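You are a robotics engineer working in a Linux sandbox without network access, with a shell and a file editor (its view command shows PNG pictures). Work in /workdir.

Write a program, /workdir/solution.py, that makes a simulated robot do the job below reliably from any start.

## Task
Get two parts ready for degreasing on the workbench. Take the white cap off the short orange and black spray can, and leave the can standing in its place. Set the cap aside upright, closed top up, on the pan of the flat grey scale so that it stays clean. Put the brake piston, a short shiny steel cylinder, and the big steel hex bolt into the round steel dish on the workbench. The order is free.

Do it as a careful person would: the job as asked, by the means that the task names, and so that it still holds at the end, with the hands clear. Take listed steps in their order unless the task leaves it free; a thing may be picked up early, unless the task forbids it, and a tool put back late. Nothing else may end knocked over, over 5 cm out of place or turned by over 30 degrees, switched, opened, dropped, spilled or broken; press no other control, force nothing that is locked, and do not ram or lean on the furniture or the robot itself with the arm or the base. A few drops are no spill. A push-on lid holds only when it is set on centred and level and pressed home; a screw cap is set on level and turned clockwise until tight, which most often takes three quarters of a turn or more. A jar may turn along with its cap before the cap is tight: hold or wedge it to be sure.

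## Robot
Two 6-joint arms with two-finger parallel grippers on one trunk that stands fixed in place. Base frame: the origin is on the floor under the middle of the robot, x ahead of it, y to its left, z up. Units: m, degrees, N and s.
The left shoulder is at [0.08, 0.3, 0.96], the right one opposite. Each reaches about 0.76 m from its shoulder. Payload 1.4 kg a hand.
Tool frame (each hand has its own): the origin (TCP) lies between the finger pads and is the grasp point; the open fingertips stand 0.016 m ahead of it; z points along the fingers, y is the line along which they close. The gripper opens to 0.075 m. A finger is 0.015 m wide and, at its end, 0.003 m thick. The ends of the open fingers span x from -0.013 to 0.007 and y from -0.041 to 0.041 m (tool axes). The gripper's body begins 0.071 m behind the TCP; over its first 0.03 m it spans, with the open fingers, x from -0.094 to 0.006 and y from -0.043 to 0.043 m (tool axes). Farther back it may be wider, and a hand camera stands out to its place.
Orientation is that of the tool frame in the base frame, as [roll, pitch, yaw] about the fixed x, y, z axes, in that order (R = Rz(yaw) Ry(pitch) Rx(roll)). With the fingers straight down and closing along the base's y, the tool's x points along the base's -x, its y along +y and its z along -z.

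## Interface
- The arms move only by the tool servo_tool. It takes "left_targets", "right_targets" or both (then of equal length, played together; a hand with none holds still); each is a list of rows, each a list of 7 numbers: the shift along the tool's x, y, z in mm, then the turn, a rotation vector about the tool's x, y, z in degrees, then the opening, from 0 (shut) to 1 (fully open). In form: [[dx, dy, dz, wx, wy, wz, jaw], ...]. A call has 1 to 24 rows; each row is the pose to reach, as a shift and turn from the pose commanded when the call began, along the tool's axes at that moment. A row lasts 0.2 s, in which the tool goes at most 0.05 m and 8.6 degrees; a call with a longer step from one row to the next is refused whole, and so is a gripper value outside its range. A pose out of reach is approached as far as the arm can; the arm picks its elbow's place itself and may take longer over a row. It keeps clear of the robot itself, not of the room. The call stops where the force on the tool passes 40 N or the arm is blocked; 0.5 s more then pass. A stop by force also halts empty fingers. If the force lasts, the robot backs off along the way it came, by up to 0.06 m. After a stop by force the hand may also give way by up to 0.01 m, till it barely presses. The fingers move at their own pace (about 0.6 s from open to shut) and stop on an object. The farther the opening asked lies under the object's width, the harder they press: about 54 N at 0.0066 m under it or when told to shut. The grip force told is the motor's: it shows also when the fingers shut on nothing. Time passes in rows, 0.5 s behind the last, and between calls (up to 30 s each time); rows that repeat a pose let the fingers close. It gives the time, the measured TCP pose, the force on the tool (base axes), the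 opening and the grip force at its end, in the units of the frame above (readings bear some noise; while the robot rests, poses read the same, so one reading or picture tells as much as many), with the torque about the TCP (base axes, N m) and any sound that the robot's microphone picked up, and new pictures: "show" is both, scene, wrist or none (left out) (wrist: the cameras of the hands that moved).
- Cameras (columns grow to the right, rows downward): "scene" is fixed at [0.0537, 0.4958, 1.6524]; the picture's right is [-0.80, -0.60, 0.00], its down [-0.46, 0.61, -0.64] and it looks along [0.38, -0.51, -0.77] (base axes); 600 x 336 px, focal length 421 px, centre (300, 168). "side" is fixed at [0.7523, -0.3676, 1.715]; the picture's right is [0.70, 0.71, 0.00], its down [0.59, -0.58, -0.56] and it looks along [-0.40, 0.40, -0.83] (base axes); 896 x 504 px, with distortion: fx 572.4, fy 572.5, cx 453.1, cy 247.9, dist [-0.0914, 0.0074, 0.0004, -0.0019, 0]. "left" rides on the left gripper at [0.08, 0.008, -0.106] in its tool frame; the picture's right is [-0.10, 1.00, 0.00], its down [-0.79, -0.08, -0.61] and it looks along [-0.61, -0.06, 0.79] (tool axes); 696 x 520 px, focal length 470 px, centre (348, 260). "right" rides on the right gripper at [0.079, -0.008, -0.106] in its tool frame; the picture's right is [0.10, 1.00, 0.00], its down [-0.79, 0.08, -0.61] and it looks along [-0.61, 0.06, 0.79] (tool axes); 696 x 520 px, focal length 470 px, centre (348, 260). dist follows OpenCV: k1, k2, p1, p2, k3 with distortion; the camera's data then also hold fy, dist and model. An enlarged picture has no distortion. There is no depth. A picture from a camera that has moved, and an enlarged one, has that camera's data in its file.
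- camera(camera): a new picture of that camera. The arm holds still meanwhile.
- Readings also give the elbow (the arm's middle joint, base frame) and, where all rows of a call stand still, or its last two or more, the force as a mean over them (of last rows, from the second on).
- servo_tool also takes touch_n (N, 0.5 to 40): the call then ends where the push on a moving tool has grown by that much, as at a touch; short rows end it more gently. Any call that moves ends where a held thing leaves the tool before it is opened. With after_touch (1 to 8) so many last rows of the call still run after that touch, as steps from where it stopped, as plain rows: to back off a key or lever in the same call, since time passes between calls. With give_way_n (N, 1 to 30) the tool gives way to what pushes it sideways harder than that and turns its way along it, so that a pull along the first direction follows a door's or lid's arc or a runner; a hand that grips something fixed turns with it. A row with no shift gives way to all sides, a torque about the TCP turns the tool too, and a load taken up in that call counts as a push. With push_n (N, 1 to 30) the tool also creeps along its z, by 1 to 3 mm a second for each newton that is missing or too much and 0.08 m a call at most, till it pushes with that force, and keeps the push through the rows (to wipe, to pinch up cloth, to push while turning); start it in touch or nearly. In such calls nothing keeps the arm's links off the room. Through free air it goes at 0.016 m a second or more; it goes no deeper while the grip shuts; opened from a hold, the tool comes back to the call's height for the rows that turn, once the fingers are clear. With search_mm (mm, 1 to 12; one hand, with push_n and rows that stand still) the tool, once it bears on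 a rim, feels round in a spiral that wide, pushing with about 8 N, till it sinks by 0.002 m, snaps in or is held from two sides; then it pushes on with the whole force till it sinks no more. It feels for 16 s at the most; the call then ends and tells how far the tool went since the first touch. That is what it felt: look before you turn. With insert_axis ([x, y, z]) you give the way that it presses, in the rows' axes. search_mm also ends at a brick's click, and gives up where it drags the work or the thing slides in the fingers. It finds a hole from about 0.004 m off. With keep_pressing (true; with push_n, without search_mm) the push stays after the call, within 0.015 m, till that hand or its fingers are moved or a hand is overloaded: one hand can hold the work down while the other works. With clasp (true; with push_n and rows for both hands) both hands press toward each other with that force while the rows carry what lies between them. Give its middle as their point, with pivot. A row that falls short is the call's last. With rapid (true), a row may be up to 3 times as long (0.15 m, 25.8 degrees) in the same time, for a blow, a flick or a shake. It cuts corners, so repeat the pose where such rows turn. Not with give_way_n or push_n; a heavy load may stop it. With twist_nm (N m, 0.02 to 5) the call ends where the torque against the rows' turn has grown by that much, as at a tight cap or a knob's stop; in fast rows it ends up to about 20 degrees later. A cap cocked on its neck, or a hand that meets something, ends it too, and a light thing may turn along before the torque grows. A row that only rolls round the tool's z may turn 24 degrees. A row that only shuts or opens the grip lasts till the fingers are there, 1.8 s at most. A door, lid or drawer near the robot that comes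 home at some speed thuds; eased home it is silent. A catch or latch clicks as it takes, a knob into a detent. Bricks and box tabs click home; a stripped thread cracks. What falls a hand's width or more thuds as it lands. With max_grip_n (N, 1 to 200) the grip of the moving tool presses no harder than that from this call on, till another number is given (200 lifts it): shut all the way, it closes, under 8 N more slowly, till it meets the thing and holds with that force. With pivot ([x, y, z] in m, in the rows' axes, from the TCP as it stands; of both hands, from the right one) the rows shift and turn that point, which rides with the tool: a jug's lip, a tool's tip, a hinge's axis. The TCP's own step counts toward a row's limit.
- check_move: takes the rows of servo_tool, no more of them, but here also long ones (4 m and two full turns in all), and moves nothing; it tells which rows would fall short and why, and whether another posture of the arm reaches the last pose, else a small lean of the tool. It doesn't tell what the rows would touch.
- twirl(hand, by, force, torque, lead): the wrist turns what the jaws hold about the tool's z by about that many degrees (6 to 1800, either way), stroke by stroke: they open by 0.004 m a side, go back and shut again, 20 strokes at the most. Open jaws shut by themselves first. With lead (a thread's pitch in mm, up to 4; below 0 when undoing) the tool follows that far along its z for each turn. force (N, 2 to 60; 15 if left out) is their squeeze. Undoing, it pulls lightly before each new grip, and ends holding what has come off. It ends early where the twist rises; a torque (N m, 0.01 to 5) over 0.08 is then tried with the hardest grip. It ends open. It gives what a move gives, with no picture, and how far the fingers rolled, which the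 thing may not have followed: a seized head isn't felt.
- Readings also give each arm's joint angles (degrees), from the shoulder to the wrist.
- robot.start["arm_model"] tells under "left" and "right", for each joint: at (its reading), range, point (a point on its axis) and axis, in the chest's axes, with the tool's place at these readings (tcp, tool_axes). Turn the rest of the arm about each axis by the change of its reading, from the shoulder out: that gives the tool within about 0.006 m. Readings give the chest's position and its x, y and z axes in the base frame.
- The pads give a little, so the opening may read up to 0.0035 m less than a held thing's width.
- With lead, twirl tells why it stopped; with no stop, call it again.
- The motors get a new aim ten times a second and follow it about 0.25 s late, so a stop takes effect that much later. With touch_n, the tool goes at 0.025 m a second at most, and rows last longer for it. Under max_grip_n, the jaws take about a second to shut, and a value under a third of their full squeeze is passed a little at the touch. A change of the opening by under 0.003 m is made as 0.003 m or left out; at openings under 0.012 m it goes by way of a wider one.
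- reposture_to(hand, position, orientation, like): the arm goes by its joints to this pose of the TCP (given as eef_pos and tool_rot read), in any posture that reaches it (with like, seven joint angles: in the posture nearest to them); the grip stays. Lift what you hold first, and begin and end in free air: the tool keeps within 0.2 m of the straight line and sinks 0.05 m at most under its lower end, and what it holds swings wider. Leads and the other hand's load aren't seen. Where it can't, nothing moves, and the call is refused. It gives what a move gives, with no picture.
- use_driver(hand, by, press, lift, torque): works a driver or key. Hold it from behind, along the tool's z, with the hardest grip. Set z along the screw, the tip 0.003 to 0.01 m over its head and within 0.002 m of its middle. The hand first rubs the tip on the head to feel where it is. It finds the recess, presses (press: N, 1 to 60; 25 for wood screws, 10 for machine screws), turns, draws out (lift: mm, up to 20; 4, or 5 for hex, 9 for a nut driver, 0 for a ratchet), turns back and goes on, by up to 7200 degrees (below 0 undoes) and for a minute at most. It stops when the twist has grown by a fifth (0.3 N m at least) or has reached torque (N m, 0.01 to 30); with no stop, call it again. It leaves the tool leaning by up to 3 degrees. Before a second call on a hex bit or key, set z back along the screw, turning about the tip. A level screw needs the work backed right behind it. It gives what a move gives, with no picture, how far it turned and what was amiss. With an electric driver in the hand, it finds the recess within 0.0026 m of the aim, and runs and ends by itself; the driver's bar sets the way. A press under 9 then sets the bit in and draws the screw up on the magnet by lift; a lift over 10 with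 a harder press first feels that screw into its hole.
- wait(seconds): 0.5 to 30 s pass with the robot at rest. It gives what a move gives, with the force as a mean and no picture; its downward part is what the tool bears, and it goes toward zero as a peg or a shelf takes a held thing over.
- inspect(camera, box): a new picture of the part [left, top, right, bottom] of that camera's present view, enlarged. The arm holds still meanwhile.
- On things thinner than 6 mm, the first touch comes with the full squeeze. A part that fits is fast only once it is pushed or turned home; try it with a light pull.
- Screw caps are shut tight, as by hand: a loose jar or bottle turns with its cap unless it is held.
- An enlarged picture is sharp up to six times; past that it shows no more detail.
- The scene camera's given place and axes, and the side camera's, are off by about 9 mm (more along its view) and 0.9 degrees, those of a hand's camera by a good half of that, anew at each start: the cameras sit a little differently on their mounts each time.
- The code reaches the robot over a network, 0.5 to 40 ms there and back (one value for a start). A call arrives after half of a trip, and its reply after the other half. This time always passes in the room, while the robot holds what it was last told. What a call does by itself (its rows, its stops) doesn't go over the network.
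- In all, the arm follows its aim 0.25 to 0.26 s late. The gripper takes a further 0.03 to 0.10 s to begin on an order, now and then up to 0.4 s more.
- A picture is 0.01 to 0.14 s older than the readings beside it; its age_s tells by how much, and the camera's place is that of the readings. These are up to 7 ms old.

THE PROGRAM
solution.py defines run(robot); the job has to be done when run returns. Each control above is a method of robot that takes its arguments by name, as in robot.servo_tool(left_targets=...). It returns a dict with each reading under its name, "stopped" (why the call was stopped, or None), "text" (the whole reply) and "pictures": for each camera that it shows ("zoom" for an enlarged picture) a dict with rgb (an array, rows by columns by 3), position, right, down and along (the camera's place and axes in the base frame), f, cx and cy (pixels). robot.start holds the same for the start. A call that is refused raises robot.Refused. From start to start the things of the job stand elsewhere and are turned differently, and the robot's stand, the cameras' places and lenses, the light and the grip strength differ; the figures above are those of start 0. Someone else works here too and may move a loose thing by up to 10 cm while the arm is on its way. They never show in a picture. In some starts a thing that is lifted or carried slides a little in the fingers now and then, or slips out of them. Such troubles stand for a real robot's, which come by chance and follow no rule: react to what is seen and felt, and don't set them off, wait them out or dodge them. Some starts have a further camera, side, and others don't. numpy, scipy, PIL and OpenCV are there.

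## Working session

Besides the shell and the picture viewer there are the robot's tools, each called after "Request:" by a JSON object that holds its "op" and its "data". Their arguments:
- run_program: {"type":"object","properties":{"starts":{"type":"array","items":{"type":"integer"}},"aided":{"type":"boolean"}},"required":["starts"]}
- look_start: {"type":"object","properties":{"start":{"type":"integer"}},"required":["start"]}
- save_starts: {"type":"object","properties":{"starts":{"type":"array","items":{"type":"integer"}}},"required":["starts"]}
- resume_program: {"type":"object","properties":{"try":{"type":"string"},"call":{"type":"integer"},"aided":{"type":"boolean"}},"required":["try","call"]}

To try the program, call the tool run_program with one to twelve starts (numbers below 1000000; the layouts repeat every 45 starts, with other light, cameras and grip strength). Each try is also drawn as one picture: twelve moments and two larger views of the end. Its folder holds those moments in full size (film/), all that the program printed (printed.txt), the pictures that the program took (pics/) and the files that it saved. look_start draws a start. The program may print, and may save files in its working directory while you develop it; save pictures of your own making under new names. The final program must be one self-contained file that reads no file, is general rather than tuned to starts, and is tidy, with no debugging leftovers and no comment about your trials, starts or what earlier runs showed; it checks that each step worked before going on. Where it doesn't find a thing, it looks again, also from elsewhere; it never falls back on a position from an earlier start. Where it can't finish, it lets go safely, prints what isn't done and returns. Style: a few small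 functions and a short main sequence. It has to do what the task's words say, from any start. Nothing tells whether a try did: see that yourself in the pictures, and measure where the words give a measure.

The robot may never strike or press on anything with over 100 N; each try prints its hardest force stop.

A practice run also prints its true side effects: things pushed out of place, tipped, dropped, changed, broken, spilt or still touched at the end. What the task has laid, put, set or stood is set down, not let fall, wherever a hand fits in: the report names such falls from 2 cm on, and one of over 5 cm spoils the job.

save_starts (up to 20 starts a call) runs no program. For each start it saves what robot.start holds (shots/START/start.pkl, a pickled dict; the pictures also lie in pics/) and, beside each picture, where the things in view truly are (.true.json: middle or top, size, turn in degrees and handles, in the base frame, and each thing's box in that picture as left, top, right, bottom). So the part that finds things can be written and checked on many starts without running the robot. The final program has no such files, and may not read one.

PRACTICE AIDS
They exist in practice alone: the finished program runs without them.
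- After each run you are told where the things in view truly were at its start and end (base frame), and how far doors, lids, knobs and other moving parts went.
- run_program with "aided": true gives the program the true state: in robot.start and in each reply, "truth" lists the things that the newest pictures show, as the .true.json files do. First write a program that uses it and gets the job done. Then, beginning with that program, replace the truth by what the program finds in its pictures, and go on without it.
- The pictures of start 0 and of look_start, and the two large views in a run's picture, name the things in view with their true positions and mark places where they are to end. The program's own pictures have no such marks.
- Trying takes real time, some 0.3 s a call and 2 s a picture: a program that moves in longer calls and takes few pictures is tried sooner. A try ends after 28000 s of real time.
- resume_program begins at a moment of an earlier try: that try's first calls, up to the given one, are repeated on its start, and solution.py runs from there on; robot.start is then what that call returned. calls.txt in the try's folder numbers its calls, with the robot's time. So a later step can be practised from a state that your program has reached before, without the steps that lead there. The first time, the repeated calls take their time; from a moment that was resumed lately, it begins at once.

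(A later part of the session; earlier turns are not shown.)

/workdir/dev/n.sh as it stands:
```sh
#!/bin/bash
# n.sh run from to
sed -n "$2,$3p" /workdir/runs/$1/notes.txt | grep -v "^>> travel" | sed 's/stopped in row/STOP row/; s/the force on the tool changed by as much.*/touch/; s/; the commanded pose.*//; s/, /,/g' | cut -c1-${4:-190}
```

Request:
{"op": "run_program", "data": {"starts": [17,62,107,152,197], "aided": true}}

```text
start 17: the program ran to its end; ended at 626 s after 431 calls; force stops 0; side effects: none; picture: runs/051_start17/film.png
truly, at the start (base frame, m): small capped brake cleaner can middle [0.693, 0.114, 0.931], turned -78.0 degrees; lid middle [0.693, 0.114, 1.003], turned -78.0 degrees; scale pan top [0.62, 0.3, 0.883], turned -90.0 degrees; brake piston middle [0.555, 0.123, 0.865], turned -112.0 degrees; steel parts dish middle [0.528, -0.219, 0.871], turned 175.0 degrees; M10 hex bolt middle [0.721, -0.027, 0.858], turned -35.0 degrees; scale tare key middle [0.52, 0.247, 0.879], slid to -0.0 (shut 0.0, open 0.002); parts scale middle [0.595, 0.3, 0.866], turned -90.0 degrees; brake cleaner can middle [0.77, 0.315, 0.996], turned -90.0 degrees; copper paste tin middle [0.775, 0.21, 0.863], turned -90.0 degrees; sponge middle [0.78, -0.255, 0.866]; left workbench drawer middle [0.775, 0.339, 0.724], slid to 0.0 (shut 0.0, open 0.685); brake disc middle [0.82, -0.42, 0.852], turned -90.0 degrees
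truly, at the end (base frame, m): small capped brake cleaner can middle [0.692, 0.111, 0.931], turned -63.0 degrees; lid middle [0.619, 0.294, 0.906], turned -49.0 degrees; scale pan top [0.62, 0.3, 0.883], turned -90.0 degrees; brake piston middle [0.55, -0.221, 0.879], turned -144.0 degrees; steel parts dish middle [0.528, -0.219, 0.871], turned 175.0 degrees; M10 hex bolt middle [0.509, -0.218, 0.872], turned 51.0 degrees; scale tare key middle [0.52, 0.247, 0.879], slid to -0.0 (shut 0.0, open 0.002); parts scale middle [0.595, 0.3, 0.866], turned -90.0 degrees
truly, parts that move: scale tare key slides from 0 (shut) to 2 (open) mm: -0 at the start, -0 to -0 on the way, -0 at the end; left workbench drawer slides from 0 (shut) to 685 (open) mm: 0 at the start, 0 to 0 on the way, 0 at the end; bench can spray button slides from 0 (shut) to 3 (open) mm: -0 at the start, -0 to -0 on the way, -0 at the end; middle workbench drawer slides from 0 (shut) to 685 (open) mm: 0 at the start, 0 to 0 on the way, 0 at the end; right workbench drawer slides from 0 (shut) to 685 (open) mm: 0 at the start, 0 to 0 on the way, 0 at the end; bronze bush slides from 0 (shut) to 26 (open) mm: 0 at the start, 0 to 0 on the way, 0 at the end

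start 62: the program ran to its end; ended at 496 s after 338 calls; force stops 0; side effects: none; picture: runs/051_start62/film.png
truly, at the start (base frame, m): small capped brake cleaner can middle [0.693, 0.114, 0.931], turned -78.0 degrees; lid middle [0.693, 0.114, 1.003], turned -78.0 degrees; scale pan top [0.62, 0.3, 0.883], turned -90.0 degrees; brake piston middle [0.555, 0.123, 0.865], turned -112.0 degrees; steel parts dish middle [0.528, -0.219, 0.871], turned 175.0 degrees; M10 hex bolt middle [0.721, -0.027, 0.858], turned -35.0 degrees; scale tare key middle [0.52, 0.247, 0.879], slid to -0.0 (shut 0.0, open 0.002); parts scale middle [0.595, 0.3, 0.866], turned -90.0 degrees; brake cleaner can middle [0.77, 0.315, 0.996], turned -90.0 degrees; copper paste tin middle [0.775, 0.21, 0.863], turned -90.0 degrees; sponge middle [0.78, -0.255, 0.866]; left workbench drawer middle [0.775, 0.339, 0.724], slid to 0.0 (shut 0.0, open 0.685); brake disc middle [0.82, -0.42, 0.852], turned -90.0 degrees
truly, at the end (base frame, m): small capped brake cleaner can middle [0.695, 0.124, 0.931], turned -77.0 degrees; lid middle [0.613, 0.307, 0.906], turned -62.0 degrees; scale pan top [0.62, 0.3, 0.883], turned -90.0 degrees; brake piston middle [0.545, -0.238, 0.879], turned 167.0 degrees; steel parts dish middle [0.528, -0.219, 0.871], turned 175.0 degrees; M10 hex bolt middle [0.524, -0.2, 0.871], turned -13.0 degrees; scale tare key middle [0.52, 0.247, 0.879], slid to -0.0 (shut 0.0, open 0.002); parts scale middle [0.595, 0.3, 0.866], turned -90.0 degrees
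truly, parts that move: scale tare key slides from 0 (shut) to 2 (open) mm: -0 at the start, -0 to -0 on the way, -0 at the end; left workbench drawer slides from 0 (shut) to 685 (open) mm: 0 at the start, 0 to 0 on the way, 0 at the end; bench can spray button slides from 0 (shut) to 3 (open) mm: -0 at the start, -0 to -0 on the way, -0 at the end; middle workbench drawer slides from 0 (shut) to 685 (open) mm: 0 at the start, 0 to 0 on the way, 0 at the end; right workbench drawer slides from 0 (shut) to 685 (open) mm: 0 at the start, 0 to 0 on the way, 0 at the end; bronze bush slides from 0 (shut) to 26 (open) mm: 0 at the start, 0 to 0 on the way, 0 at the end

start 107: the program ran to its end; ended at 660 s after 441 calls; force stops 0; side effects: none; picture: runs/051_start107/film.png
truly, at the start (base frame, m): small capped brake cleaner can middle [0.693, 0.114, 0.931], turned -78.0 degrees; lid middle [0.693, 0.114, 1.003], turned -78.0 degrees; scale pan top [0.62, 0.3, 0.883], turned -90.0 degrees; brake piston middle [0.555, 0.123, 0.865], turned -112.0 degrees; steel parts dish middle [0.528, -0.219, 0.871], turned 175.0 degrees; M10 hex bolt middle [0.721, -0.027, 0.858], turned -35.0 degrees; scale tare key middle [0.52, 0.247, 0.879], slid to -0.0 (shut 0.0, open 0.002); parts scale middle [0.595, 0.3, 0.866], turned -90.0 degrees; brake cleaner can middle [0.77, 0.315, 0.996], turned -90.0 degrees; copper paste tin middle [0.775, 0.21, 0.863], turned -90.0 degrees; sponge middle [0.78, -0.255, 0.866]; left workbench drawer middle [0.775, 0.339, 0.724], slid to 0.0 (shut 0.0, open 0.685); brake disc middle [0.82, -0.42, 0.852], turned -90.0 degrees
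truly, at the end (base frame, m): small capped brake cleaner can middle [0.693, 0.115, 0.931], turned -89.0 degrees; lid middle [0.625, 0.295, 0.906], turned -67.0 degrees; scale pan top [0.62, 0.3, 0.883], turned -90.0 degrees; brake piston middle [0.547, -0.222, 0.879], turned -165.0 degrees; steel parts dish middle [0.528, -0.219, 0.871], turned 175.0 degrees; M10 hex bolt middle [0.505, -0.211, 0.872], turned 25.0 degrees; scale tare key middle [0.52, 0.247, 0.879], slid to -0.0 (shut 0.0, open 0.002); parts scale middle [0.595, 0.3, 0.866], turned -90.0 degrees
truly, parts that move: scale tare key slides from 0 (shut) to 2 (open) mm: -0 at the start, -0 to -0 on the way, -0 at the end; left workbench drawer slides from 0 (shut) to 685 (open) mm: 0 at the start, 0 to 0 on the way, 0 at the end; bench can spray button slides from 0 (shut) to 3 (open) mm: -0 at the start, -0 to -0 on the way, -0 at the end; middle workbench drawer slides from 0 (shut) to 685 (open) mm: 0 at the start, 0 to 0 on the way, 0 at the end; right workbench drawer slides from 0 (shut) to 685 (open) mm: 0 at the start, 0 to 0 on the way, 0 at the end; bronze bush slides from 0 (shut) to 26 (open) mm: 0 at the start, 0 to 0 on the way, 0 at the end
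Starting over: the right hand was stopped: stopped in row 4 (right hand): the held thing left the tool; the commanded pose is now the measured one
Starting over: the bolt is no longer in sight

start 152: the program ran to its end; ended at 485 s after 346 calls; force stops 0; side effects: none; picture: runs/051_start152/film.png
truly, at the start (base frame, m): small capped brake cleaner can middle [0.693, 0.114, 0.931], turned -78.0 degrees; lid middle [0.693, 0.114, 1.003], turned -78.0 degrees; scale pan top [0.62, 0.3, 0.883], turned -90.0 degrees; brake piston middle [0.555, 0.123, 0.865], turned -112.0 degrees; steel parts dish middle [0.528, -0.219, 0.871], turned 175.0 degrees; M10 hex bolt middle [0.721, -0.027, 0.858], turned -35.0 degrees; scale tare key middle [0.52, 0.247, 0.879], slid to -0.0 (shut 0.0, open 0.002); parts scale middle [0.595, 0.3, 0.866], turned -90.0 degrees; brake cleaner can middle [0.77, 0.315, 0.996], turned -90.0 degrees; copper paste tin middle [0.775, 0.21, 0.863], turned -90.0 degrees; sponge middle [0.78, -0.255, 0.866]; left workbench drawer middle [0.775, 0.339, 0.724], slid to 0.0 (shut 0.0, open 0.685); brake disc middle [0.82, -0.42, 0.852], turned -90.0 degrees
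truly, at the end (base frame, m): small capped brake cleaner can middle [0.692, 0.112, 0.931], turned -83.0 degrees; lid middle [0.614, 0.3, 0.906], turned -62.0 degrees; scale pan top [0.62, 0.3, 0.883], turned -90.0 degrees; brake piston middle [0.552, -0.219, 0.879], turned -157.0 degrees; steel parts dish middle [0.528, -0.219, 0.871], turned 175.0 degrees; M10 hex bolt middle [0.505, -0.204, 0.871], turned 72.0 degrees; scale tare key middle [0.52, 0.247, 0.879], slid to -0.0 (shut 0.0, open 0.002); parts scale middle [0.595, 0.3, 0.866], turned -90.0 degrees
truly, parts that move: scale tare key slides from 0 (shut) to 2 (open) mm: -0 at the start, -0 to -0 on the way, -0 at the end; left workbench drawer slides from 0 (shut) to 685 (open) mm: 0 at the start, 0 to 0 on the way, 0 at the end; bench can spray button slides from 0 (shut) to 3 (open) mm: -0 at the start, -0 to -0 on the way, -0 at the end; middle workbench drawer slides from 0 (shut) to 685 (open) mm: 0 at the start, 0 to 0 on the way, 0 at the end; right workbench drawer slides from 0 (shut) to 685 (open) mm: 0 at the start, 0 to 0 on the way, 0 at the end; bronze bush slides from 0 (shut) to 26 (open) mm: 0 at the start, 0 to 0 on the way, 0 at the end

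start 197: the program ran to its end; ended at 492 s after 346 calls; force stops 0; side effects: none; picture: runs/051_start197/film.png
truly, at the start (base frame, m): small capped brake cleaner can middle [0.693, 0.114, 0.931], turned -78.0 degrees; lid middle [0.693, 0.114, 1.003], turned -78.0 degrees; scale pan top [0.62, 0.3, 0.883], turned -90.0 degrees; brake piston middle [0.555, 0.123, 0.865], turned -112.0 degrees; steel parts dish middle [0.528, -0.219, 0.871], turned 175.0 degrees; M10 hex bolt middle [0.721, -0.027, 0.858], turned -35.0 degrees; scale tare key middle [0.52, 0.247, 0.879], slid to -0.0 (shut 0.0, open 0.002); parts scale middle [0.595, 0.3, 0.866], turned -90.0 degrees; brake cleaner can middle [0.77, 0.315, 0.996], turned -90.0 degrees; copper paste tin middle [0.775, 0.21, 0.863], turned -90.0 degrees; sponge middle [0.78, -0.255, 0.866]; left workbench drawer middle [0.775, 0.339, 0.724], slid to 0.0 (shut 0.0, open 0.685); brake disc middle [0.82, -0.42, 0.852], turned -90.0 degrees
truly, at the end (base frame, m): small capped brake cleaner can middle [0.695, 0.117, 0.931], turned -77.0 degrees; lid middle [0.621, 0.306, 0.906], turned -66.0 degrees; scale pan top [0.62, 0.3, 0.883], turned -90.0 degrees; brake piston middle [0.547, -0.242, 0.879], turned 165.0 degrees; steel parts dish middle [0.528, -0.219, 0.871], turned 175.0 degrees; M10 hex bolt middle [0.519, -0.202, 0.871], turned -1.0 degrees; scale tare key middle [0.52, 0.247, 0.879], slid to -0.0 (shut 0.0, open 0.002); parts scale middle [0.595, 0.3, 0.866], turned -90.0 degrees
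truly, parts that move: scale tare key slides from 0 (shut) to 2 (open) mm: -0 at the start, -0 to -0 on the way, -0 at the end; left workbench drawer slides from 0 (shut) to 685 (open) mm: 0 at the start, 0 to 0 on the way, 0 at the end; bench can spray button slides from 0 (shut) to 3 (open) mm: -0 at the start, -0 to -0 on the way, -0 at the end; middle workbench drawer slides from 0 (shut) to 685 (open) mm: 0 at the start, 0 to 0 on the way, 0 at the end; right workbench drawer slides from 0 (shut) to 685 (open) mm: 0 at the start, 0 to 0 on the way, 0 at the end; bronze bush slides from 0 (shut) to 26 (open) mm: 0 at the start, 0 to 0 on the way, 0 at the end
```

```bash
cd /workdir/dev; python sm.py 051; for s in 17 62 107 152 197; do echo == $s; awk '/>> fetch cap|>> fetch  cap/{p=1} p' /workdir/runs/051_start$s/notes.txt | grep -E "TRUE can|>> (fetch|close_in|put_back|back_out|work_off|hold_down|survey)" | cut -c1-90; done
```

```text
051_start107 || S ca.65 ta.62 sc.68 di.80 sp.72 ti.85 caC.57 caP.18 ca.26 pi.83 bo.33 PEER peer0.6 PEER peer0.6 l.54 | PISTON pick0.5 l.72 L78 STOP L80 in fetch the right hand was stopped: stopped in row 4 (right hand): the held th L80 STOP || S ca.58 ta.66 sc.74 di.82 sp.67 ti.80 caC.64 piD.30 pi.83 bo.41 | PISTON pick0.8 l.72 deli1.0 l.64 | BOLT pick-1.0 drag0.5 DRAG l.61 l.59 pick0.6 l.35 deli0.6 l.18 LOOK:boD.24 L231 in deliver the bolt is no longer in sight || S ca.63 ta.65 sc.67 di.81 sp.72 ti.70 caC.51 caP.16 ca.27 piD.71 boD.39 | CAP move1.2 L331 STOP || S ca.67 ta.69 sc.76 di.81 sp.70 ti.82 caC.71 piD.67 boD.40 | CAP pull0.6 deli1.0 l.42 | CAN move1.2 || S ca.58 ta.68 sc.67 di.82 sp.73 ti.80 caC.21 caP.72 piD.73 boD.36 #441
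051_start152 || S ca.65 ta.62 sc.69 di.72 sp.70 ti.86 caC.60 caP.17 ca.25 pi.71 bo.41 | PISTON pick0.5 l.61 deli1.0 l.67 | BOLT pick-0.9 drag0.5 DRAG l.59 l.56 pick0.4 l.39 deli0.7 l.07 LOOK:boD.37 | CAP move1.2 || S ca.70 ta.63 sc.73 di.68 sp.71 ti.85 caC.63 piD.85 boD.41 | CAP pull0.6 deli1.0 l.38 | CAN move1.3 || S ca.61 ta.62 sc.66 di.71 sp.66 ti.73 caC.15 caP.73 piD.91 boD.42 #346
051_start17 || S ca.60 ta.51 sc.53 di.81 sp.69 ti.82 caC.63 pi.66 To.38 bo.52 | PISTON pick0.5 l.60 pick0.4 l.49 deli1.0 l.67 | BOLT pick-0.9 drag0.5 DRAG l.68 l.58 pick0.6 l.48 deli0.7 l.07 LOOK:boD.27 | CAP move1.2 L219 STOP || S ca.64 ta.51 sc.52 di.84 sp.73 ti.83 caC.68 piD.67 boD.43 | CAP pull0.7 deli1.0 l.65 | CAN move1.1 L435 STOP L439 STOP || S ca.62 ta.44 sc.55 di.83 sp.70 ti.78 caC.12 caP.75 piD.66 boD.42 | CAN move1.1 || S ca.65 ta.49 sc.53 di.81 sp.69 ti.79 caC.27 caP.78 piD.69 boD.45 #431
051_start197 || S ca.64 ta.72 sc.80 di.79 sp.65 ti.85 caC.68 pi.75 bo.49 | PISTON pick0.5 l.68 deli1.0 l.68 | BOLT pick-1.0 drag0.5 DRAG l.60 l.61 pick0.4 l.42 deli1.0 l.48 | CAP move1.3 || S ca.71 ta.76 sc.76 di.79 sp.61 ti.83 caC.58 caP.21 ca.20 piD.89 boD.44 | CAP pull0.5 deli1.0 l.66 | CAN move1.1 || S ca.64 ta.71 sc.61 di.78 sp.61 ti.83 caC.23 caP.78 piD.85 boD.45 #346
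051_start62 || S ca.63 ta.59 sc.61 di.81 sp.78 ti.85 caC.59 caP.24 ca.27 pi.78 bo.47 | PISTON pick0.5 l.70 deli1.0 l.87 | BOLT pick-0.9 drag0.5 DRAG l.61 l.63 pick0.4 l.51 deli0.8 l.46 | CAP move1.3 || S ca.70 ta.65 sc.67 di.83 sp.75 ti.85 caC.69 piD.79 boD.44 | CAP pull0.5 deli1.0 l.54 | CAN move1.1 || S ca.63 ta.58 sc.62 di.82 sp.77 ti.83 caC.26 caP.70 piD.77 boD.43 #338
== 17
>> fetch  cap
>> close_in  left (13.9717 79.3044 0.1) 0.036
      TRUE can [0.692, 0.116, 0.931] yaw -79.0 tilt 0
>> put_back left
      TRUE can [0.69, 0.117, 0.932] yaw -79.0 tilt 1
      TRUE can [0.608, 0.056, 0.933] yaw -78.0 tilt 3
      TRUE can [0.603, 0.056, 0.932] yaw -78.0 tilt 2
      TRUE can [0.601, 0.055, 0.931] yaw -78.0 tilt 1
      TRUE can [0.601, 0.053, 0.932] yaw -79.0 tilt 2
>> back_out left 0.036
      TRUE can [0.598, 0.062, 0.931] yaw -84.0 tilt 0
      TRUE can [0.599, 0.057, 0.933] yaw -83.0 tilt 4
      TRUE can [0.597, 0.058, 0.932] yaw -79.0 tilt 2
      TRUE can [0.591, 0.058, 0.931] yaw -70.0 tilt 0
>> survey 
>> fetch  cap
>> close_in  right [82.9289, 81.1496, 0.0946] 0.0219
      TRUE can [0.566, 0.053, 0.932] yaw -70.0 tilt 2
      TRUE can [0.56, 0.055, 0.931] yaw -70.0 tilt 1
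>> hold_down right
>> close_in  left [-78.5429, 66.0]
      TRUE can [0.559, 0.057, 0.932] yaw -69.0 tilt 2
>> work_off 
      TRUE can [0.557, 0.057, 0.932] yaw -68.0 tilt 2
      TRUE can [0.556, 0.061, 0.931] yaw -69.0 tilt 1
>> put_back right
      TRUE can [0.554, 0.061, 0.931] yaw -69.0 tilt 1
      TRUE can [0.575, 0.063, 0.933] yaw -68.0 tilt 4
      TRUE can [0.586, 0.059, 0.932] yaw -69.0 tilt 3
      TRUE can [0.588, 0.059, 0.932] yaw -69.0 tilt 2
>> back_out right 0.0219
      TRUE can [0.589, 0.057, 0.931] yaw -69.0 tilt 0
>> fetch  can
>> close_in  left (-1.0291 79.973 0.1) 0.0638
>> put_back left
      TRUE can [0.586, 0.058, 0.931] yaw -70.0 tilt 1
      TRUE can [0.584, 0.059, 0.932] yaw -70.0 tilt 2
      TRUE can [0.585, 0.057, 0.934] yaw -70.0 tilt 2
      TRUE can [0.586, 0.056, 0.937] yaw -70.0 tilt 1
      TRUE can [0.65, 0.081, 0.931] yaw -68.0 tilt 0
      TRUE can [0.657, 0.086, 0.934] yaw -68.0 tilt 6
      TRUE can [0.656, 0.081, 0.933] yaw -68.0 tilt 4
      TRUE can [0.65, 0.081, 0.931] yaw -67.0 tilt 0
>> back_out left 0.0638
      TRUE can [0.653, 0.069, 0.935] yaw -66.0 tilt 9
      TRUE can [0.648, 0.064, 0.936] yaw -66.0 tilt 11
      TRUE can [0.643, 0.063, 0.936] yaw -66.0 tilt 13
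      TRUE can [0.638, 0.063, 0.936] yaw -65.0 tilt 14
      TRUE can [0.631, 0.065, 0.937] yaw -65.0 tilt 17
      TRUE can [0.649, 0.081, 0.931] yaw -66.0 tilt 0
>> survey 
>> fetch  can
>> close_in  left (4.447 80.0692 0.1) 0.0556
>> put_back left
      TRUE can [0.647, 0.083, 0.931] yaw -66.0 tilt 1
      TRUE can [0.646, 0.082, 0.933] yaw -66.0 tilt 2
      TRUE can [0.647, 0.082, 0.935] yaw -66.0 tilt 1
      TRUE can [0.687, 0.109, 0.954] yaw -62.0 tilt 2
      TRUE can [0.69, 0.111, 0.936] yaw -63.0 tilt 0
      TRUE can [0.691, 0.111, 0.931] yaw -63.0 tilt 1
>> back_out left 0.0556
>> survey 
== 62
>> fetch  cap
>> close_in  left (14.7247 78.189 0.1) 0.0376
      TRUE can [0.692, 0.117, 0.931] yaw -79.0 tilt 0
>> put_back left
      TRUE can [0.69, 0.117, 0.932] yaw -79.0 tilt 2
      TRUE can [0.691, 0.117, 0.935] yaw -79.0 tilt 1
      TRUE can [0.601, 0.051, 0.939] yaw -79.0 tilt 2
      TRUE can [0.598, 0.05, 0.933] yaw -78.0 tilt 1
      TRUE can [0.597, 0.05, 0.931] yaw -79.0 tilt 1
>> back_out left 0.0376
>> survey 
>> fetch  cap
>> close_in  right [80.4895, 82.3199, 0.0977] 0.0245
      TRUE can [0.591, 0.046, 0.931] yaw -79.0 tilt 0
>> hold_down right
      TRUE can [0.59, 0.048, 0.931] yaw -78.0 tilt 1
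>> close_in  left [-65.9691, 65.9824]
>> work_off 
>> put_back right
      TRUE can [0.591, 0.05, 0.931] yaw -78.0 tilt 1
      TRUE can [0.588, 0.049, 0.931] yaw -78.0 tilt 1
      TRUE can [0.59, 0.049, 0.939] yaw -78.0 tilt 2
      TRUE can [0.593, 0.05, 0.94] yaw -78.0 tilt 1
      TRUE can [0.597, 0.05, 0.932] yaw -78.0 tilt 1
>> back_out right 0.0245
      TRUE can [0.597, 0.048, 0.931] yaw -78.0 tilt 0
>> fetch  can
>> close_in  left (-2.7241 80.101 0.1) 0.0382
>> put_back left
      TRUE can [0.595, 0.048, 0.932] yaw -77.0 tilt 2
      TRUE can [0.595, 0.048, 0.934] yaw -77.0 tilt 1
      TRUE can [0.687, 0.124, 0.95] yaw -77.0 tilt 2
      TRUE can [0.692, 0.124, 0.933] yaw -77.0 tilt 1
      TRUE can [0.695, 0.124, 0.935] yaw -77.0 tilt 1
      TRUE can [0.694, 0.124, 0.931] yaw -77.0 tilt 1
>> back_out left 0.0382
>> survey 
== 107
>> fetch  cap
>> close_in  left (-2.347 79.2931 0.1) 0.0696
      TRUE can [0.698, 0.116, 0.931] yaw -87.0 tilt 0
>> put_back left
      TRUE can [0.696, 0.116, 0.931] yaw -88.0 tilt 1
      TRUE can [0.596, 0.06, 0.931] yaw -88.0 tilt 1
      TRUE can [0.594, 0.06, 0.931] yaw -88.0 tilt 0
      TRUE can [0.593, 0.058, 0.931] yaw -88.0 tilt 0
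>> back_out left 0.0696
>> survey 
>> fetch  cap
>> close_in  right [83.2014, 81.3325, 0.0955] 0.0215
      TRUE can [0.574, 0.054, 0.932] yaw -88.0 tilt 2
      TRUE can [0.568, 0.055, 0.931] yaw -88.0 tilt 1
>> hold_down right
>> close_in  left [-75.5944, 66.0]
      TRUE can [0.567, 0.057, 0.931] yaw -87.0 tilt 1
>> work_off 
      TRUE can [0.565, 0.061, 0.931] yaw -87.0 tilt 1
>> put_back right
      TRUE can [0.563, 0.061, 0.932] yaw -87.0 tilt 1
      TRUE can [0.577, 0.063, 0.933] yaw -87.0 tilt 5
      TRUE can [0.588, 0.06, 0.932] yaw -88.0 tilt 3
      TRUE can [0.59, 0.059, 0.932] yaw -88.0 tilt 3
      TRUE can [0.591, 0.059, 0.934] yaw -88.0 tilt 3
      TRUE can [0.593, 0.06, 0.936] yaw -88.0 tilt 2
      TRUE can [0.592, 0.06, 0.932] yaw -88.0 tilt 2
>> back_out right 0.0215
      TRUE can [0.591, 0.058, 0.931] yaw -88.0 tilt 0
>> fetch  can
>> close_in  left (-2.1221 78.608 0.1) 0.0699
>> put_back left
      TRUE can [0.59, 0.06, 0.931] yaw -88.0 tilt 1
      TRUE can [0.589, 0.06, 0.933] yaw -88.0 tilt 1
      TRUE can [0.59, 0.06, 0.935] yaw -88.0 tilt 1
      TRUE can [0.689, 0.115, 0.952] yaw -87.0 tilt 2
      TRUE can [0.691, 0.116, 0.933] yaw -88.0 tilt 1
      TRUE can [0.694, 0.116, 0.933] yaw -88.0 tilt 0
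      TRUE can [0.694, 0.116, 0.931] yaw -88.0 tilt 1
>> back_out left 0.0699
>> survey 
== 152
>> fetch  cap
>> close_in  left (5.5571 78.6416 0.1) 0.018
>> put_back left
      TRUE can [0.691, 0.114, 0.932] yaw -79.0 tilt 2
      TRUE can [0.597, 0.055, 0.936] yaw -78.0 tilt 2
      TRUE can [0.594, 0.052, 0.933] yaw -78.0 tilt 1
      TRUE can [0.593, 0.052, 0.931] yaw -78.0 tilt 1
>> back_out left 0.018
>> survey 
>> fetch  cap
>> close_in  right [83.422, 81.6182, 0.0961] 0.0207
      TRUE can [0.577, 0.044, 0.931] yaw -79.0 tilt 1
      TRUE can [0.575, 0.044, 0.931] yaw -79.0 tilt 1
>> hold_down right
      TRUE can [0.574, 0.046, 0.932] yaw -78.0 tilt 2
>> close_in  left [-72.7135, 65.8111]
>> work_off 
      TRUE can [0.574, 0.048, 0.932] yaw -78.0 tilt 2
>> put_back right
      TRUE can [0.572, 0.047, 0.931] yaw -78.0 tilt 1
      TRUE can [0.585, 0.052, 0.936] yaw -78.0 tilt 2
      TRUE can [0.591, 0.052, 0.936] yaw -78.0 tilt 2
      TRUE can [0.594, 0.052, 0.936] yaw -78.0 tilt 1
      TRUE can [0.593, 0.051, 0.931] yaw -78.0 tilt 1
>> back_out right 0.0207
>> fetch  can
>> close_in  left (-2.4091 78.0 0.1) 0.01
>> put_back left
      TRUE can [0.591, 0.052, 0.932] yaw -78.0 tilt 2
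      TRUE can [0.592, 0.051, 0.934] yaw -78.0 tilt 1
      TRUE can [0.691, 0.11, 0.953] yaw -78.0 tilt 2
      TRUE can [0.692, 0.113, 0.935] yaw -78.0 tilt 1
      TRUE can [0.695, 0.112, 0.933] yaw -78.0 tilt 0
      TRUE can [0.694, 0.112, 0.931] yaw -78.0 tilt 0
>> back_out left 0.01
      TRUE can [0.692, 0.112, 0.931] yaw -83.0 tilt 0
>> survey 
== 197
>> fetch  cap
>> close_in  left (-12.4365 78.1914 0.1) 0.0631
>> put_back left
      TRUE can [0.691, 0.115, 0.931] yaw -78.0 tilt 1
      TRUE can [0.69, 0.116, 0.933] yaw -78.0 tilt 2
      TRUE can [0.691, 0.114, 0.935] yaw -79.0 tilt 1
      TRUE can [0.601, 0.048, 0.932] yaw -78.0 tilt 2
      TRUE can [0.599, 0.045, 0.931] yaw -78.0 tilt 1
>> back_out left 0.0631
>> survey 
>> fetch  cap
>> close_in  right [81.8899, 82.3836, 0.0977] 0.0275
      TRUE can [0.596, 0.042, 0.932] yaw -78.0 tilt 1
      TRUE can [0.593, 0.041, 0.931] yaw -79.0 tilt 1
>> hold_down right
>> close_in  left [-64.8468, 66.0]
>> work_off 
      TRUE can [0.591, 0.046, 0.931] yaw -78.0 tilt 1
>> put_back right
      TRUE can [0.589, 0.047, 0.931] yaw -77.0 tilt 1
      TRUE can [0.588, 0.046, 0.933] yaw -77.0 tilt 4
      TRUE can [0.596, 0.044, 0.933] yaw -77.0 tilt 3
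      TRUE can [0.598, 0.044, 0.936] yaw -77.0 tilt 2
      TRUE can [0.599, 0.044, 0.931] yaw -77.0 tilt 1
>> back_out right 0.0275
>> fetch  can
>> close_in  left (-23.8878 78.0 0.1) 0.0654
>> put_back left
      TRUE can [0.596, 0.044, 0.931] yaw -77.0 tilt 1
      TRUE can [0.597, 0.044, 0.933] yaw -77.0 tilt 1
      TRUE can [0.691, 0.113, 0.953] yaw -77.0 tilt 2
      TRUE can [0.694, 0.116, 0.937] yaw -77.0 tilt 0
      TRUE can [0.695, 0.116, 0.934] yaw -77.0 tilt 0
      TRUE can [0.695, 0.117, 0.931] yaw -77.0 tilt 0
>> back_out left 0.0654
>> survey 
```

View /workdir/runs/051_start17/film.png

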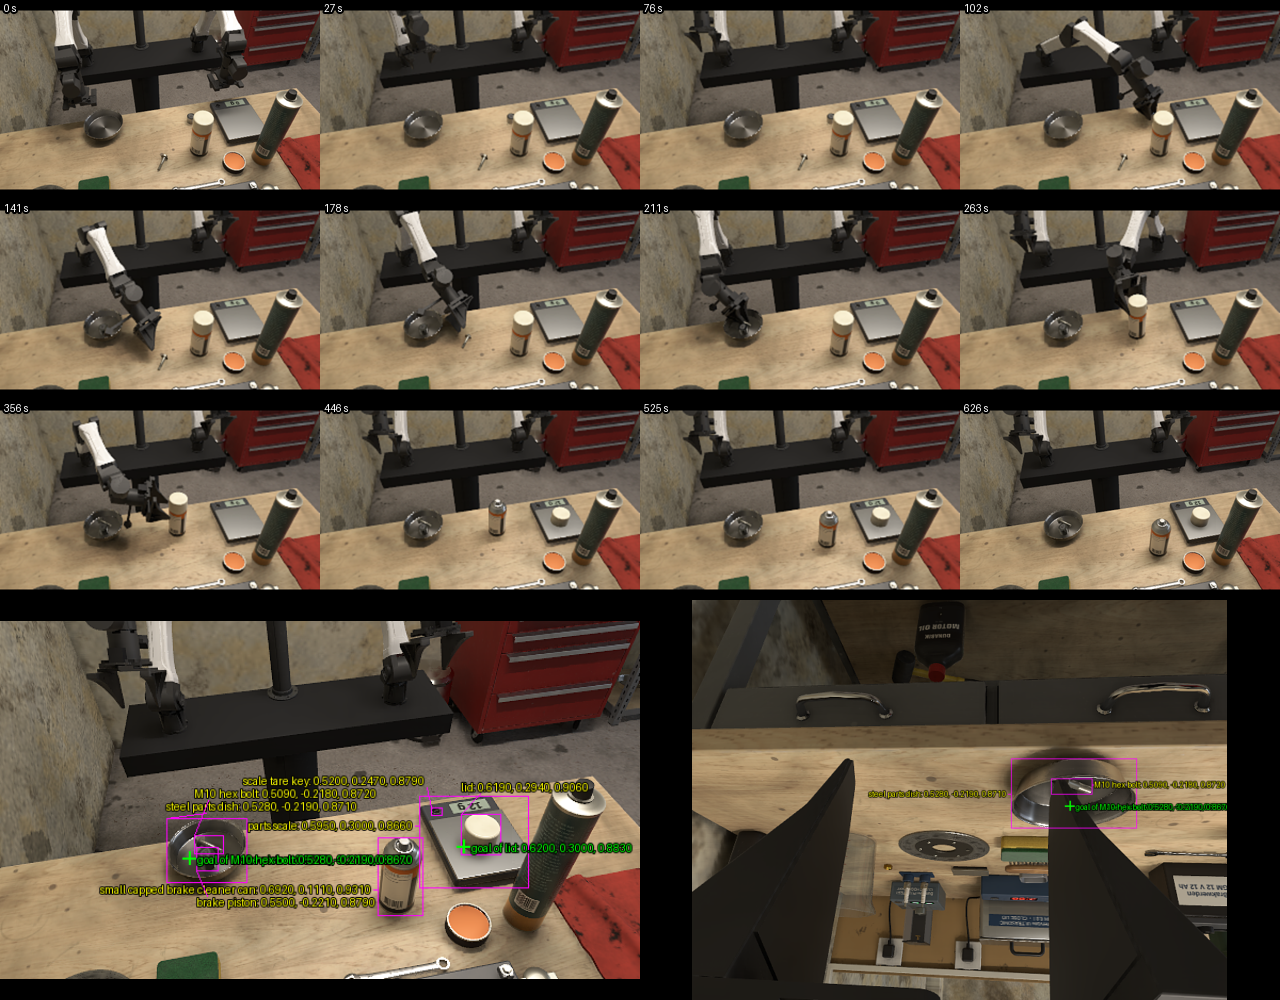

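```bash
cd /workdir/dev; ./n.sh 051_start17 214 240 230; echo ....; ./n.sh 051_start17 425 462 230; echo; ./n.sh 051_start107 326 342 230
```

```text
      TRUE can [0.601,0.055,0.931] yaw -78.0 tilt 1
   #162 254.4 l 5 r [22.7,4.4,-1.3,-0.1,2.6,3.9,0.0]  -> (0.583 0.0456 0.9904) F (3.3 0.3 4.9) w 0.0659  
      TRUE cap [0.6,0.053,1.004] yaw -78.0 tilt 1
   #163 255.7 l 4 r [21.3,5.1,-1.0,-0.3,2.4,3.7,0.0]  -> (0.5823 0.0453 0.9887) F (4.1 -0.7 8.4) w 0.0659  
   #164 257.0 l 4 r [19.6,5.0,-0.4,-0.3,2.3,3.4,0.0]  -> (0.5812 0.0454 0.9873) F (6.7 -3.0 9.5) w 0.0659  
   #165 258.9 l 4 r [18.1,4.4,0.5,-0.7,2.3,3.1,0.0]  -> (0.5824 0.0472 0.9932) F (-1.0 1.2 0.3) w 0.0655 STOP row 4 (left hand): the arm was blocked
      TRUE can [0.601,0.053,0.932] yaw -79.0 tilt 2
   #166 260.4 l 5 r [32.1,4.8,-0.3,-0.4,3.4,4.6,0.0]  -> (0.5831 0.0457 0.9914) F (0.2 0.4 5.1) w 0.0655  (stops so far: 1)
   #167 261.9 l 5 r [30.2,6.0,-0.5,-0.6,3.1,4.1,0.0]  -> (0.5842 0.0457 0.989) F (0.4 0.5 8.6) w 0.0655  (stops so far: 1)
   #168 263.5 l 5 r [27.9,6.0,-1.8,-0.1,3.1,4.0,0.0]  -> (0.5838 0.0454 0.9867) F (-0.2 1.5 10.1) w 0.0655  (stops so far: 1)
>> back_out left 0.036
   #169 264.6 l 2 r [0.0,0.0,0.0,0.0,0.0,0.0,1.0]  -> (0.5643 0.0554 0.9116) F (-2.0 1.2 1.2) w 0.0749  (stops so far: 1)
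      TRUE can [0.598,0.062,0.931] yaw -84.0 tilt 0
      TRUE cap [0.598,0.062,1.003] yaw -84.0 tilt 0
   #170 267.7 l 13 r [-80.5,-6.5,-10.2,0.3,-8.0,-11.1,1.0]  -> (0.5752 0.0481 0.9578) F (0.6 0.7 -2.9) w 0.0749  (stops so far: 1)
   #171 269.5 l 6 r [-36.2,-5.4,-12.0,1.3,-2.0,-4.8,1.0]  -> (0.572 0.0409 1.0026) F (4.9 -2.4 -1.1) w 0.0749  (stops so far: 1)
      TRUE can [0.599,0.057,0.933] yaw -83.0 tilt 4
      TRUE cap [0.6,0.053,1.005] yaw -83.0 tilt 4
   #172 270.4 l 2 r [3.5,1.0,-7.3,0.2,1.9,0.9,1.0]  -> (0.5657 0.04 1.006) F (4.3 -2.3 -1.1) w 0.0749  (stops so far: 1)
      TRUE can [0.597,0.058,0.932] yaw -79.0 tilt 2
      TRUE cap [0.598,0.055,1.004] yaw -79.0 tilt 2
   #173 271.5 l 3 r [1.1,-0.4,-11.4,0.1,2.4,0.8,1.0]  -> (0.5546 0.0372 1.0049) F (2.8 -0.2 -1.5) w 0.0749  (stops so far: 1)
      TRUE can [0.591,0.058,0.931] yaw -70.0 tilt 0
      TRUE cap [0.591,0.057,1.003] yaw -70.0 tilt 0
   #174 273.4 l 7 r [-18.4,-4.1,-41.0,0.1,5.8,-0.2,1.0]  -> (0.5174 0.0245 1.0257) F (0.9 0.3 -2.5) w 0.0749  (stops so far: 1)
   #175 274.4 l 2 r [0.0,0.0,0.0,0.0,0.0,0.0,1.0]  -> (0.5174 0.0244 1.0258) F (1.5 1.2 -1.4) w 0.0749  (stops so far: 1)
   #176 275.7 r 2 r [0.0,0.0,0.0,0.0,0.0,0.0,1.0]  -> (0.2186 -0.3237 1.0334) F (-0.4 0.3 -0.6) w 0.0749  (stops so far: 1)
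....
>> put_back left
   #314 467.0 l 1 r [-9.9,-0.2,-1.2,-0.0,-0.0,-0.0,0.0]  -> (0.5826 0.054 0.9772) F (2.1 -0.5 -1.9) w 0.0647  (stops so far: 1)
      TRUE can [0.586,0.058,0.931] yaw -70.0 tilt 1
   #315 467.7 l 1 r [-9.2,-1.3,0.9,0.2,-0.9,-0.4,0.0]  -> (0.5819 0.0545 0.9775) F (-1.8 2.9 -1.3) w 0.0647  (stops so far: 1)
      TRUE can [0.584,0.059,0.932] yaw -70.0 tilt 2
   #316 468.4 l 1 r [-9.0,-1.7,1.6,0.1,-1.3,-0.8,0.0]  -> (0.5821 0.0535 0.9782) F (-3.0 3.4 -1.2) w 0.0647  (stops so far: 1)
   #317 469.1 l 1 r [-8.3,-0.7,1.4,0.1,-1.6,-1.1,0.0]  -> (0.5829 0.0531 0.9805) F (-1.8 0.4 -4.5) w 0.0647  (stops so far: 1)
      TRUE can [0.585,0.057,0.934] yaw -70.0 tilt 2
   #318 469.9 l 1 r [-5.9,-0.3,1.0,-0.0,-1.1,-0.8,0.0]  -> (0.5842 0.0537 0.984) F (-0.6 0.9 -7.3) w 0.0647  (stops so far: 1)
      TRUE can [0.586,0.056,0.937] yaw -70.0 tilt 1
   #319 473.5 l 18 r [-14.0,57.2,102.6,-0.1,-0.9,0.3,0.0]  -> (0.673 0.0897 1.0349) F (0.3 -0.1 0.4) w 0.0 STOP row 13 (left hand): the held thing left the tool
      TRUE can [0.65,0.081,0.931] yaw -68.0 tilt 0
   #320 476.0 l 10 r [56.8,25.1,15.5,-0.6,5.9,4.2,0.0]  -> (0.6906 0.1014 1.0347) F (-7.6 1.1 5.4) w 0.0  (stops so far: 1)
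      TRUE can [0.657,0.086,0.934] yaw -68.0 tilt 6
   #321 478.9 l 9 r [57.7,12.7,-4.5,-1.5,8.2,3.8,0.0]  -> (0.6941 0.1018 1.0442) F (-0.3 -0.4 0.8) w 0.0 STOP row 9 (left hand): the arm was blocked (hand on something outside)
      TRUE can [0.656,0.081,0.933] yaw -68.0 tilt 4
   #322 481.6 l 11 r [66.6,13.7,-10.8,-1.5,10.4,4.5,0.0]  -> (0.6929 0.1034 1.031) F (0.2 -1.2 5.5) w 0.0  (stops so far: 2)
      TRUE can [0.65,0.081,0.931] yaw -67.0 tilt 0
>> back_out left 0.0638
   #323 483.3 l 2 r [0.0,0.0,0.0,0.0,0.0,0.0,1.0]  -> (0.696 0.1148 1.0327) F (-1.0 1.4 5.0) w 0.0749  (stops so far: 2)
      TRUE can [0.653,0.069,0.935] yaw -66.0 tilt 9
   #324 484.5 l 3 r [-4.2,-11.7,-9.5,1.8,2.3,0.6,1.0]  -> (0.6893 0.1043 1.0324) F (7.0 -1.0 4.2) w 0.0749  (stops so far: 2)
      TRUE can [0.648,0.064,0.936] yaw -66.0 tilt 11
   #325 485.6 l 3 r [-11.4,-1.9,-9.4,0.7,1.7,0.3,1.0]  -> (0.6816 0.1009 1.0302) F (-1.7 1.0 1.8) w 0.0749  (stops so far: 2)
      TRUE can [0.643,0.063,0.936] yaw -66.0 tilt 13
   #326 486.9 l 4 r [-19.6,1.2,-9.8,-0.1,-0.9,-1.0,1.0]  -> (0.6733 0.1005 1.0308) F (6.0 -2.1 2.4) w 0.0749  (stops so far: 2)
      TRUE can [0.638,0.063,0.936] yaw -65.0 tilt 14
   #327 488.4 l 5 r [-27.9,1.4,-13.1,-0.2,-0.5,-1.8,1.0]  -> (0.659 0.1044 1.0292) F (3.1 0.2 -1.6) w 0.0749  (stops so far: 2)
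      TRUE can [0.631,0.065,0.937] yaw -65.0 tilt 17
   #328 491.2 l 11 r [-58.7,-3.8,-42.9,0.6,5.6,-2.5,1.0]  -> (0.6305 0.1026 1.087) F (0.6 0.5 -2.0) w 0.0749  (stops so far: 2)
      TRUE can [0.649,0.081,0.931] yaw -66.0 tilt 0
   #329 492.1 l 2 r [0.0,0.0,0.0,0.0,0.0,0.0,1.0]  -> (0.6305 0.1026 1.0871) F (0.5 -0.3 -2.6) w 0.0749  (stops so far: 2)
   #330 493.0 r 2 r [0.0,0.0,0.0,0.0,0.0,0.0,1.0]  -> (0.2174 -0.3281 1.0326) F (0.8 0.2 -0.4) w 0.0749  (stops so far: 2)
>> survey 
   #331 497.4 l 19 r [155.3,210.5,-390.9,-11.7,43.1,-4.0,1.0]  -> (0.2172 0.3218 1.0528) F (0.9 -1.4 2.4) w 0.0749  (stops so far: 2)
   #341 500.1 l 9 r [-54.3,-127.9,68.6,13.4,16.0,36.1,1.0]  -> (0.3159 0.213 1.0155) F (0.1 0.1 -0.8) w 0.0749  (stops so far: 2)

      TRUE cap [0.592,0.059,1.003] yaw -88.0 tilt 0
   #252 414.9 l 3 r [13.7,0.1,-0.1,0.2,2.3,1.2,0.0]  -> (0.5865 0.0514 0.99) F (0.7 2.4 5.0) w 0.0645  
      TRUE can [0.593,0.058,0.931] yaw -88.0 tilt 0
   #253 415.8 l 2 r [12.8,0.9,-0.3,-0.1,1.9,1.0,0.0]  -> (0.5865 0.0512 0.9891) F (3.2 2.2 7.6) w 0.0645  
   #254 417.0 l 3 r [19.9,1.4,0.4,-0.1,1.8,1.0,0.0]  -> (0.5854 0.0514 0.988) F (1.5 1.2 10.7) w 0.0645  
   #255 418.6 l 3 r [18.7,1.2,1.2,-0.2,2.3,1.1,0.0]  -> (0.5868 0.0551 0.9928) F (-1.0 1.4 1.4) w 0.0645 STOP row 3 (left hand): the arm was blocked
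   #256 420.0 l 4 r [23.7,-2.3,-0.2,0.7,3.7,1.3,0.0]  -> (0.5885 0.054 0.9917) F (-4.8 3.6 1.9) w 0.0645  (stops so far: 1)
      TRUE cap [0.594,0.058,1.003] yaw -88.0 tilt 0
>> back_out left 0.0696
   #257 421.4 l 2 r [0.0,0.0,0.0,0.0,0.0,0.0,1.0]  -> (0.5891 0.0552 0.9932) F (0.3 0.2 -0.2) w 0.0746  (left hand out of reach,approached as far as the arm can: row 1 (row 1: the arm can't take that pose from this posture; short 
   #258 422.4 l 2 r [-5.5,-1.7,-7.5,0.2,2.1,0.1,1.0]  -> (0.5786 0.0507 0.969) F (1.8 0.5 -2.4) w 0.0746  (stops so far: 1)
   #259 424.1 l 6 r [-37.5,1.5,-7.2,0.2,2.0,-0.1,1.0]  -> (0.5733 0.0528 0.9951) F (1.9 -2.0 -3.6) w 0.0746  (stops so far: 1)
   #260 425.3 l 3 r [-18.5,0.2,-7.3,0.3,1.0,-0.7,1.0]  -> (0.5685 0.0535 1.0158) F (1.2 -0.5 -2.8) w 0.0746  (stops so far: 1)
   #261 426.5 l 3 r [-8.4,-0.7,-10.8,-0.0,3.2,-0.1,1.0]  -> (0.5603 0.053 1.0265) F (0.3 1.6 -3.5) w 0.0746  (stops so far: 1)
   #262 429.1 l 10 r [-31.2,-2.8,-45.2,-0.1,11.0,0.0,1.0]  -> (0.5238 0.0527 1.0702) F (-0.7 2.1 -2.6) w 0.0746  (stops so far: 1)
   #263 430.0 l 2 r [0.0,0.0,0.0,0.0,0.0,0.0,1.0]  -> (0.5238 0.0526 1.0704) F (0.1 1.9 -1.2) w 0.0746  (stops so far: 1)
   #264 430.9 r 2 r [0.0,0.0,0.0,0.0,0.0,0.0,1.0]  -> (0.226 -0.3181 1.0287) F (0.1 0.7 0.0) w 0.0749  (stops so far: 1)
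```

```bash
cd /workdir/dev; cat t_lift.py; ./n.sh 051_start17 203 214 230; ls /workdir/runs | sed 's/_.*//' | uniq -c | tail -22 | tr '\n' ' '
```

```text
import glob,re,sys
for f in sorted(sum([glob.glob(f'../runs/{p}*/notes.txt') for p in sys.argv[1:]],[])):
    L=open(f).read().split('\n'); C=[(eval(re.search(r'\[.*?\]',l)[0]),float(l.split('yaw')[1].split()[0]),int(l.split()[-1])) for l in L if 'TRUE can' in l]
    n=[]
    for i,l in enumerate(L):
        if l.startswith('>> work_off'): n.append(sum(' l 1' in x[:20] for x in L[i:i+60] if x.startswith('   #') and re.search(r' l 1\d r',x) and abs(eval(re.search(r'\[.*?\]',x)[0])[0])<40))
    if n: print(f.split('/')[2][:11],'pulls',n,'lift %.0f'%(1000*max(c[0][2]-.931 for c in C)),'tilt',max(c[2] for c in C),'yaw %.0f'%((C[-1][1]-C[0][1]+180)%360-180),end=' | ')
      TRUE can [0.69,0.117,0.932] yaw -79.0 tilt 1
   #156 244.2 l 1 r [-7.4,-0.4,0.8,0.1,-1.1,-0.8,0.0]  -> (0.6791 0.114 0.9674) F (6.0 -2.4 -5.1) w 0.0655  
   #157 244.9 l 1 r [-6.3,-1.4,0.4,0.1,-1.0,-1.0,0.0]  -> (0.6789 0.1135 0.9676) F (4.8 -1.2 -4.3) w 0.0655  
   #158 245.6 l 1 r [-6.2,-0.9,0.8,-0.0,-0.9,-1.2,0.0]  -> (0.6792 0.1129 0.9684) F (-1.7 0.4 -5.2) w 0.0655  
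   #159 249.8 l 18 r [16.7,-38.1,-111.9,0.1,-0.4,-1.4,0.0]  -> (0.5888 0.0484 0.9954) F (5.1 -2.1 0.9) w 0.0659  
      TRUE can [0.608,0.056,0.933] yaw -78.0 tilt 3
      TRUE cap [0.605,0.053,1.004] yaw -78.0 tilt 3
   #160 251.3 l 5 r [26.8,4.0,-7.7,0.3,4.6,3.0,0.0]  -> (0.5845 0.0483 0.9933) F (3.3 0.2 0.8) w 0.0659  
      TRUE can [0.603,0.056,0.932] yaw -78.0 tilt 2
      TRUE cap [0.601,0.055,1.004] yaw -78.0 tilt 2
   #161 252.8 l 5 r [24.5,3.4,-3.2,0.6,3.5,4.3,0.0]  -> (0.5831 0.0466 0.9917) F (3.2 0.1 3.0) w 0.0659  
      TRUE can [0.601,0.055,0.931] yaw -78.0 tilt 1
     12 030       6 031       6 032       6 033       1 034       1 035       4 036       6 037       6 038       5 039       6 040       6 041       6 042       6 043       6 044       6 045       1 046       5 047       5 048       5 049       4 050       5 051 
```

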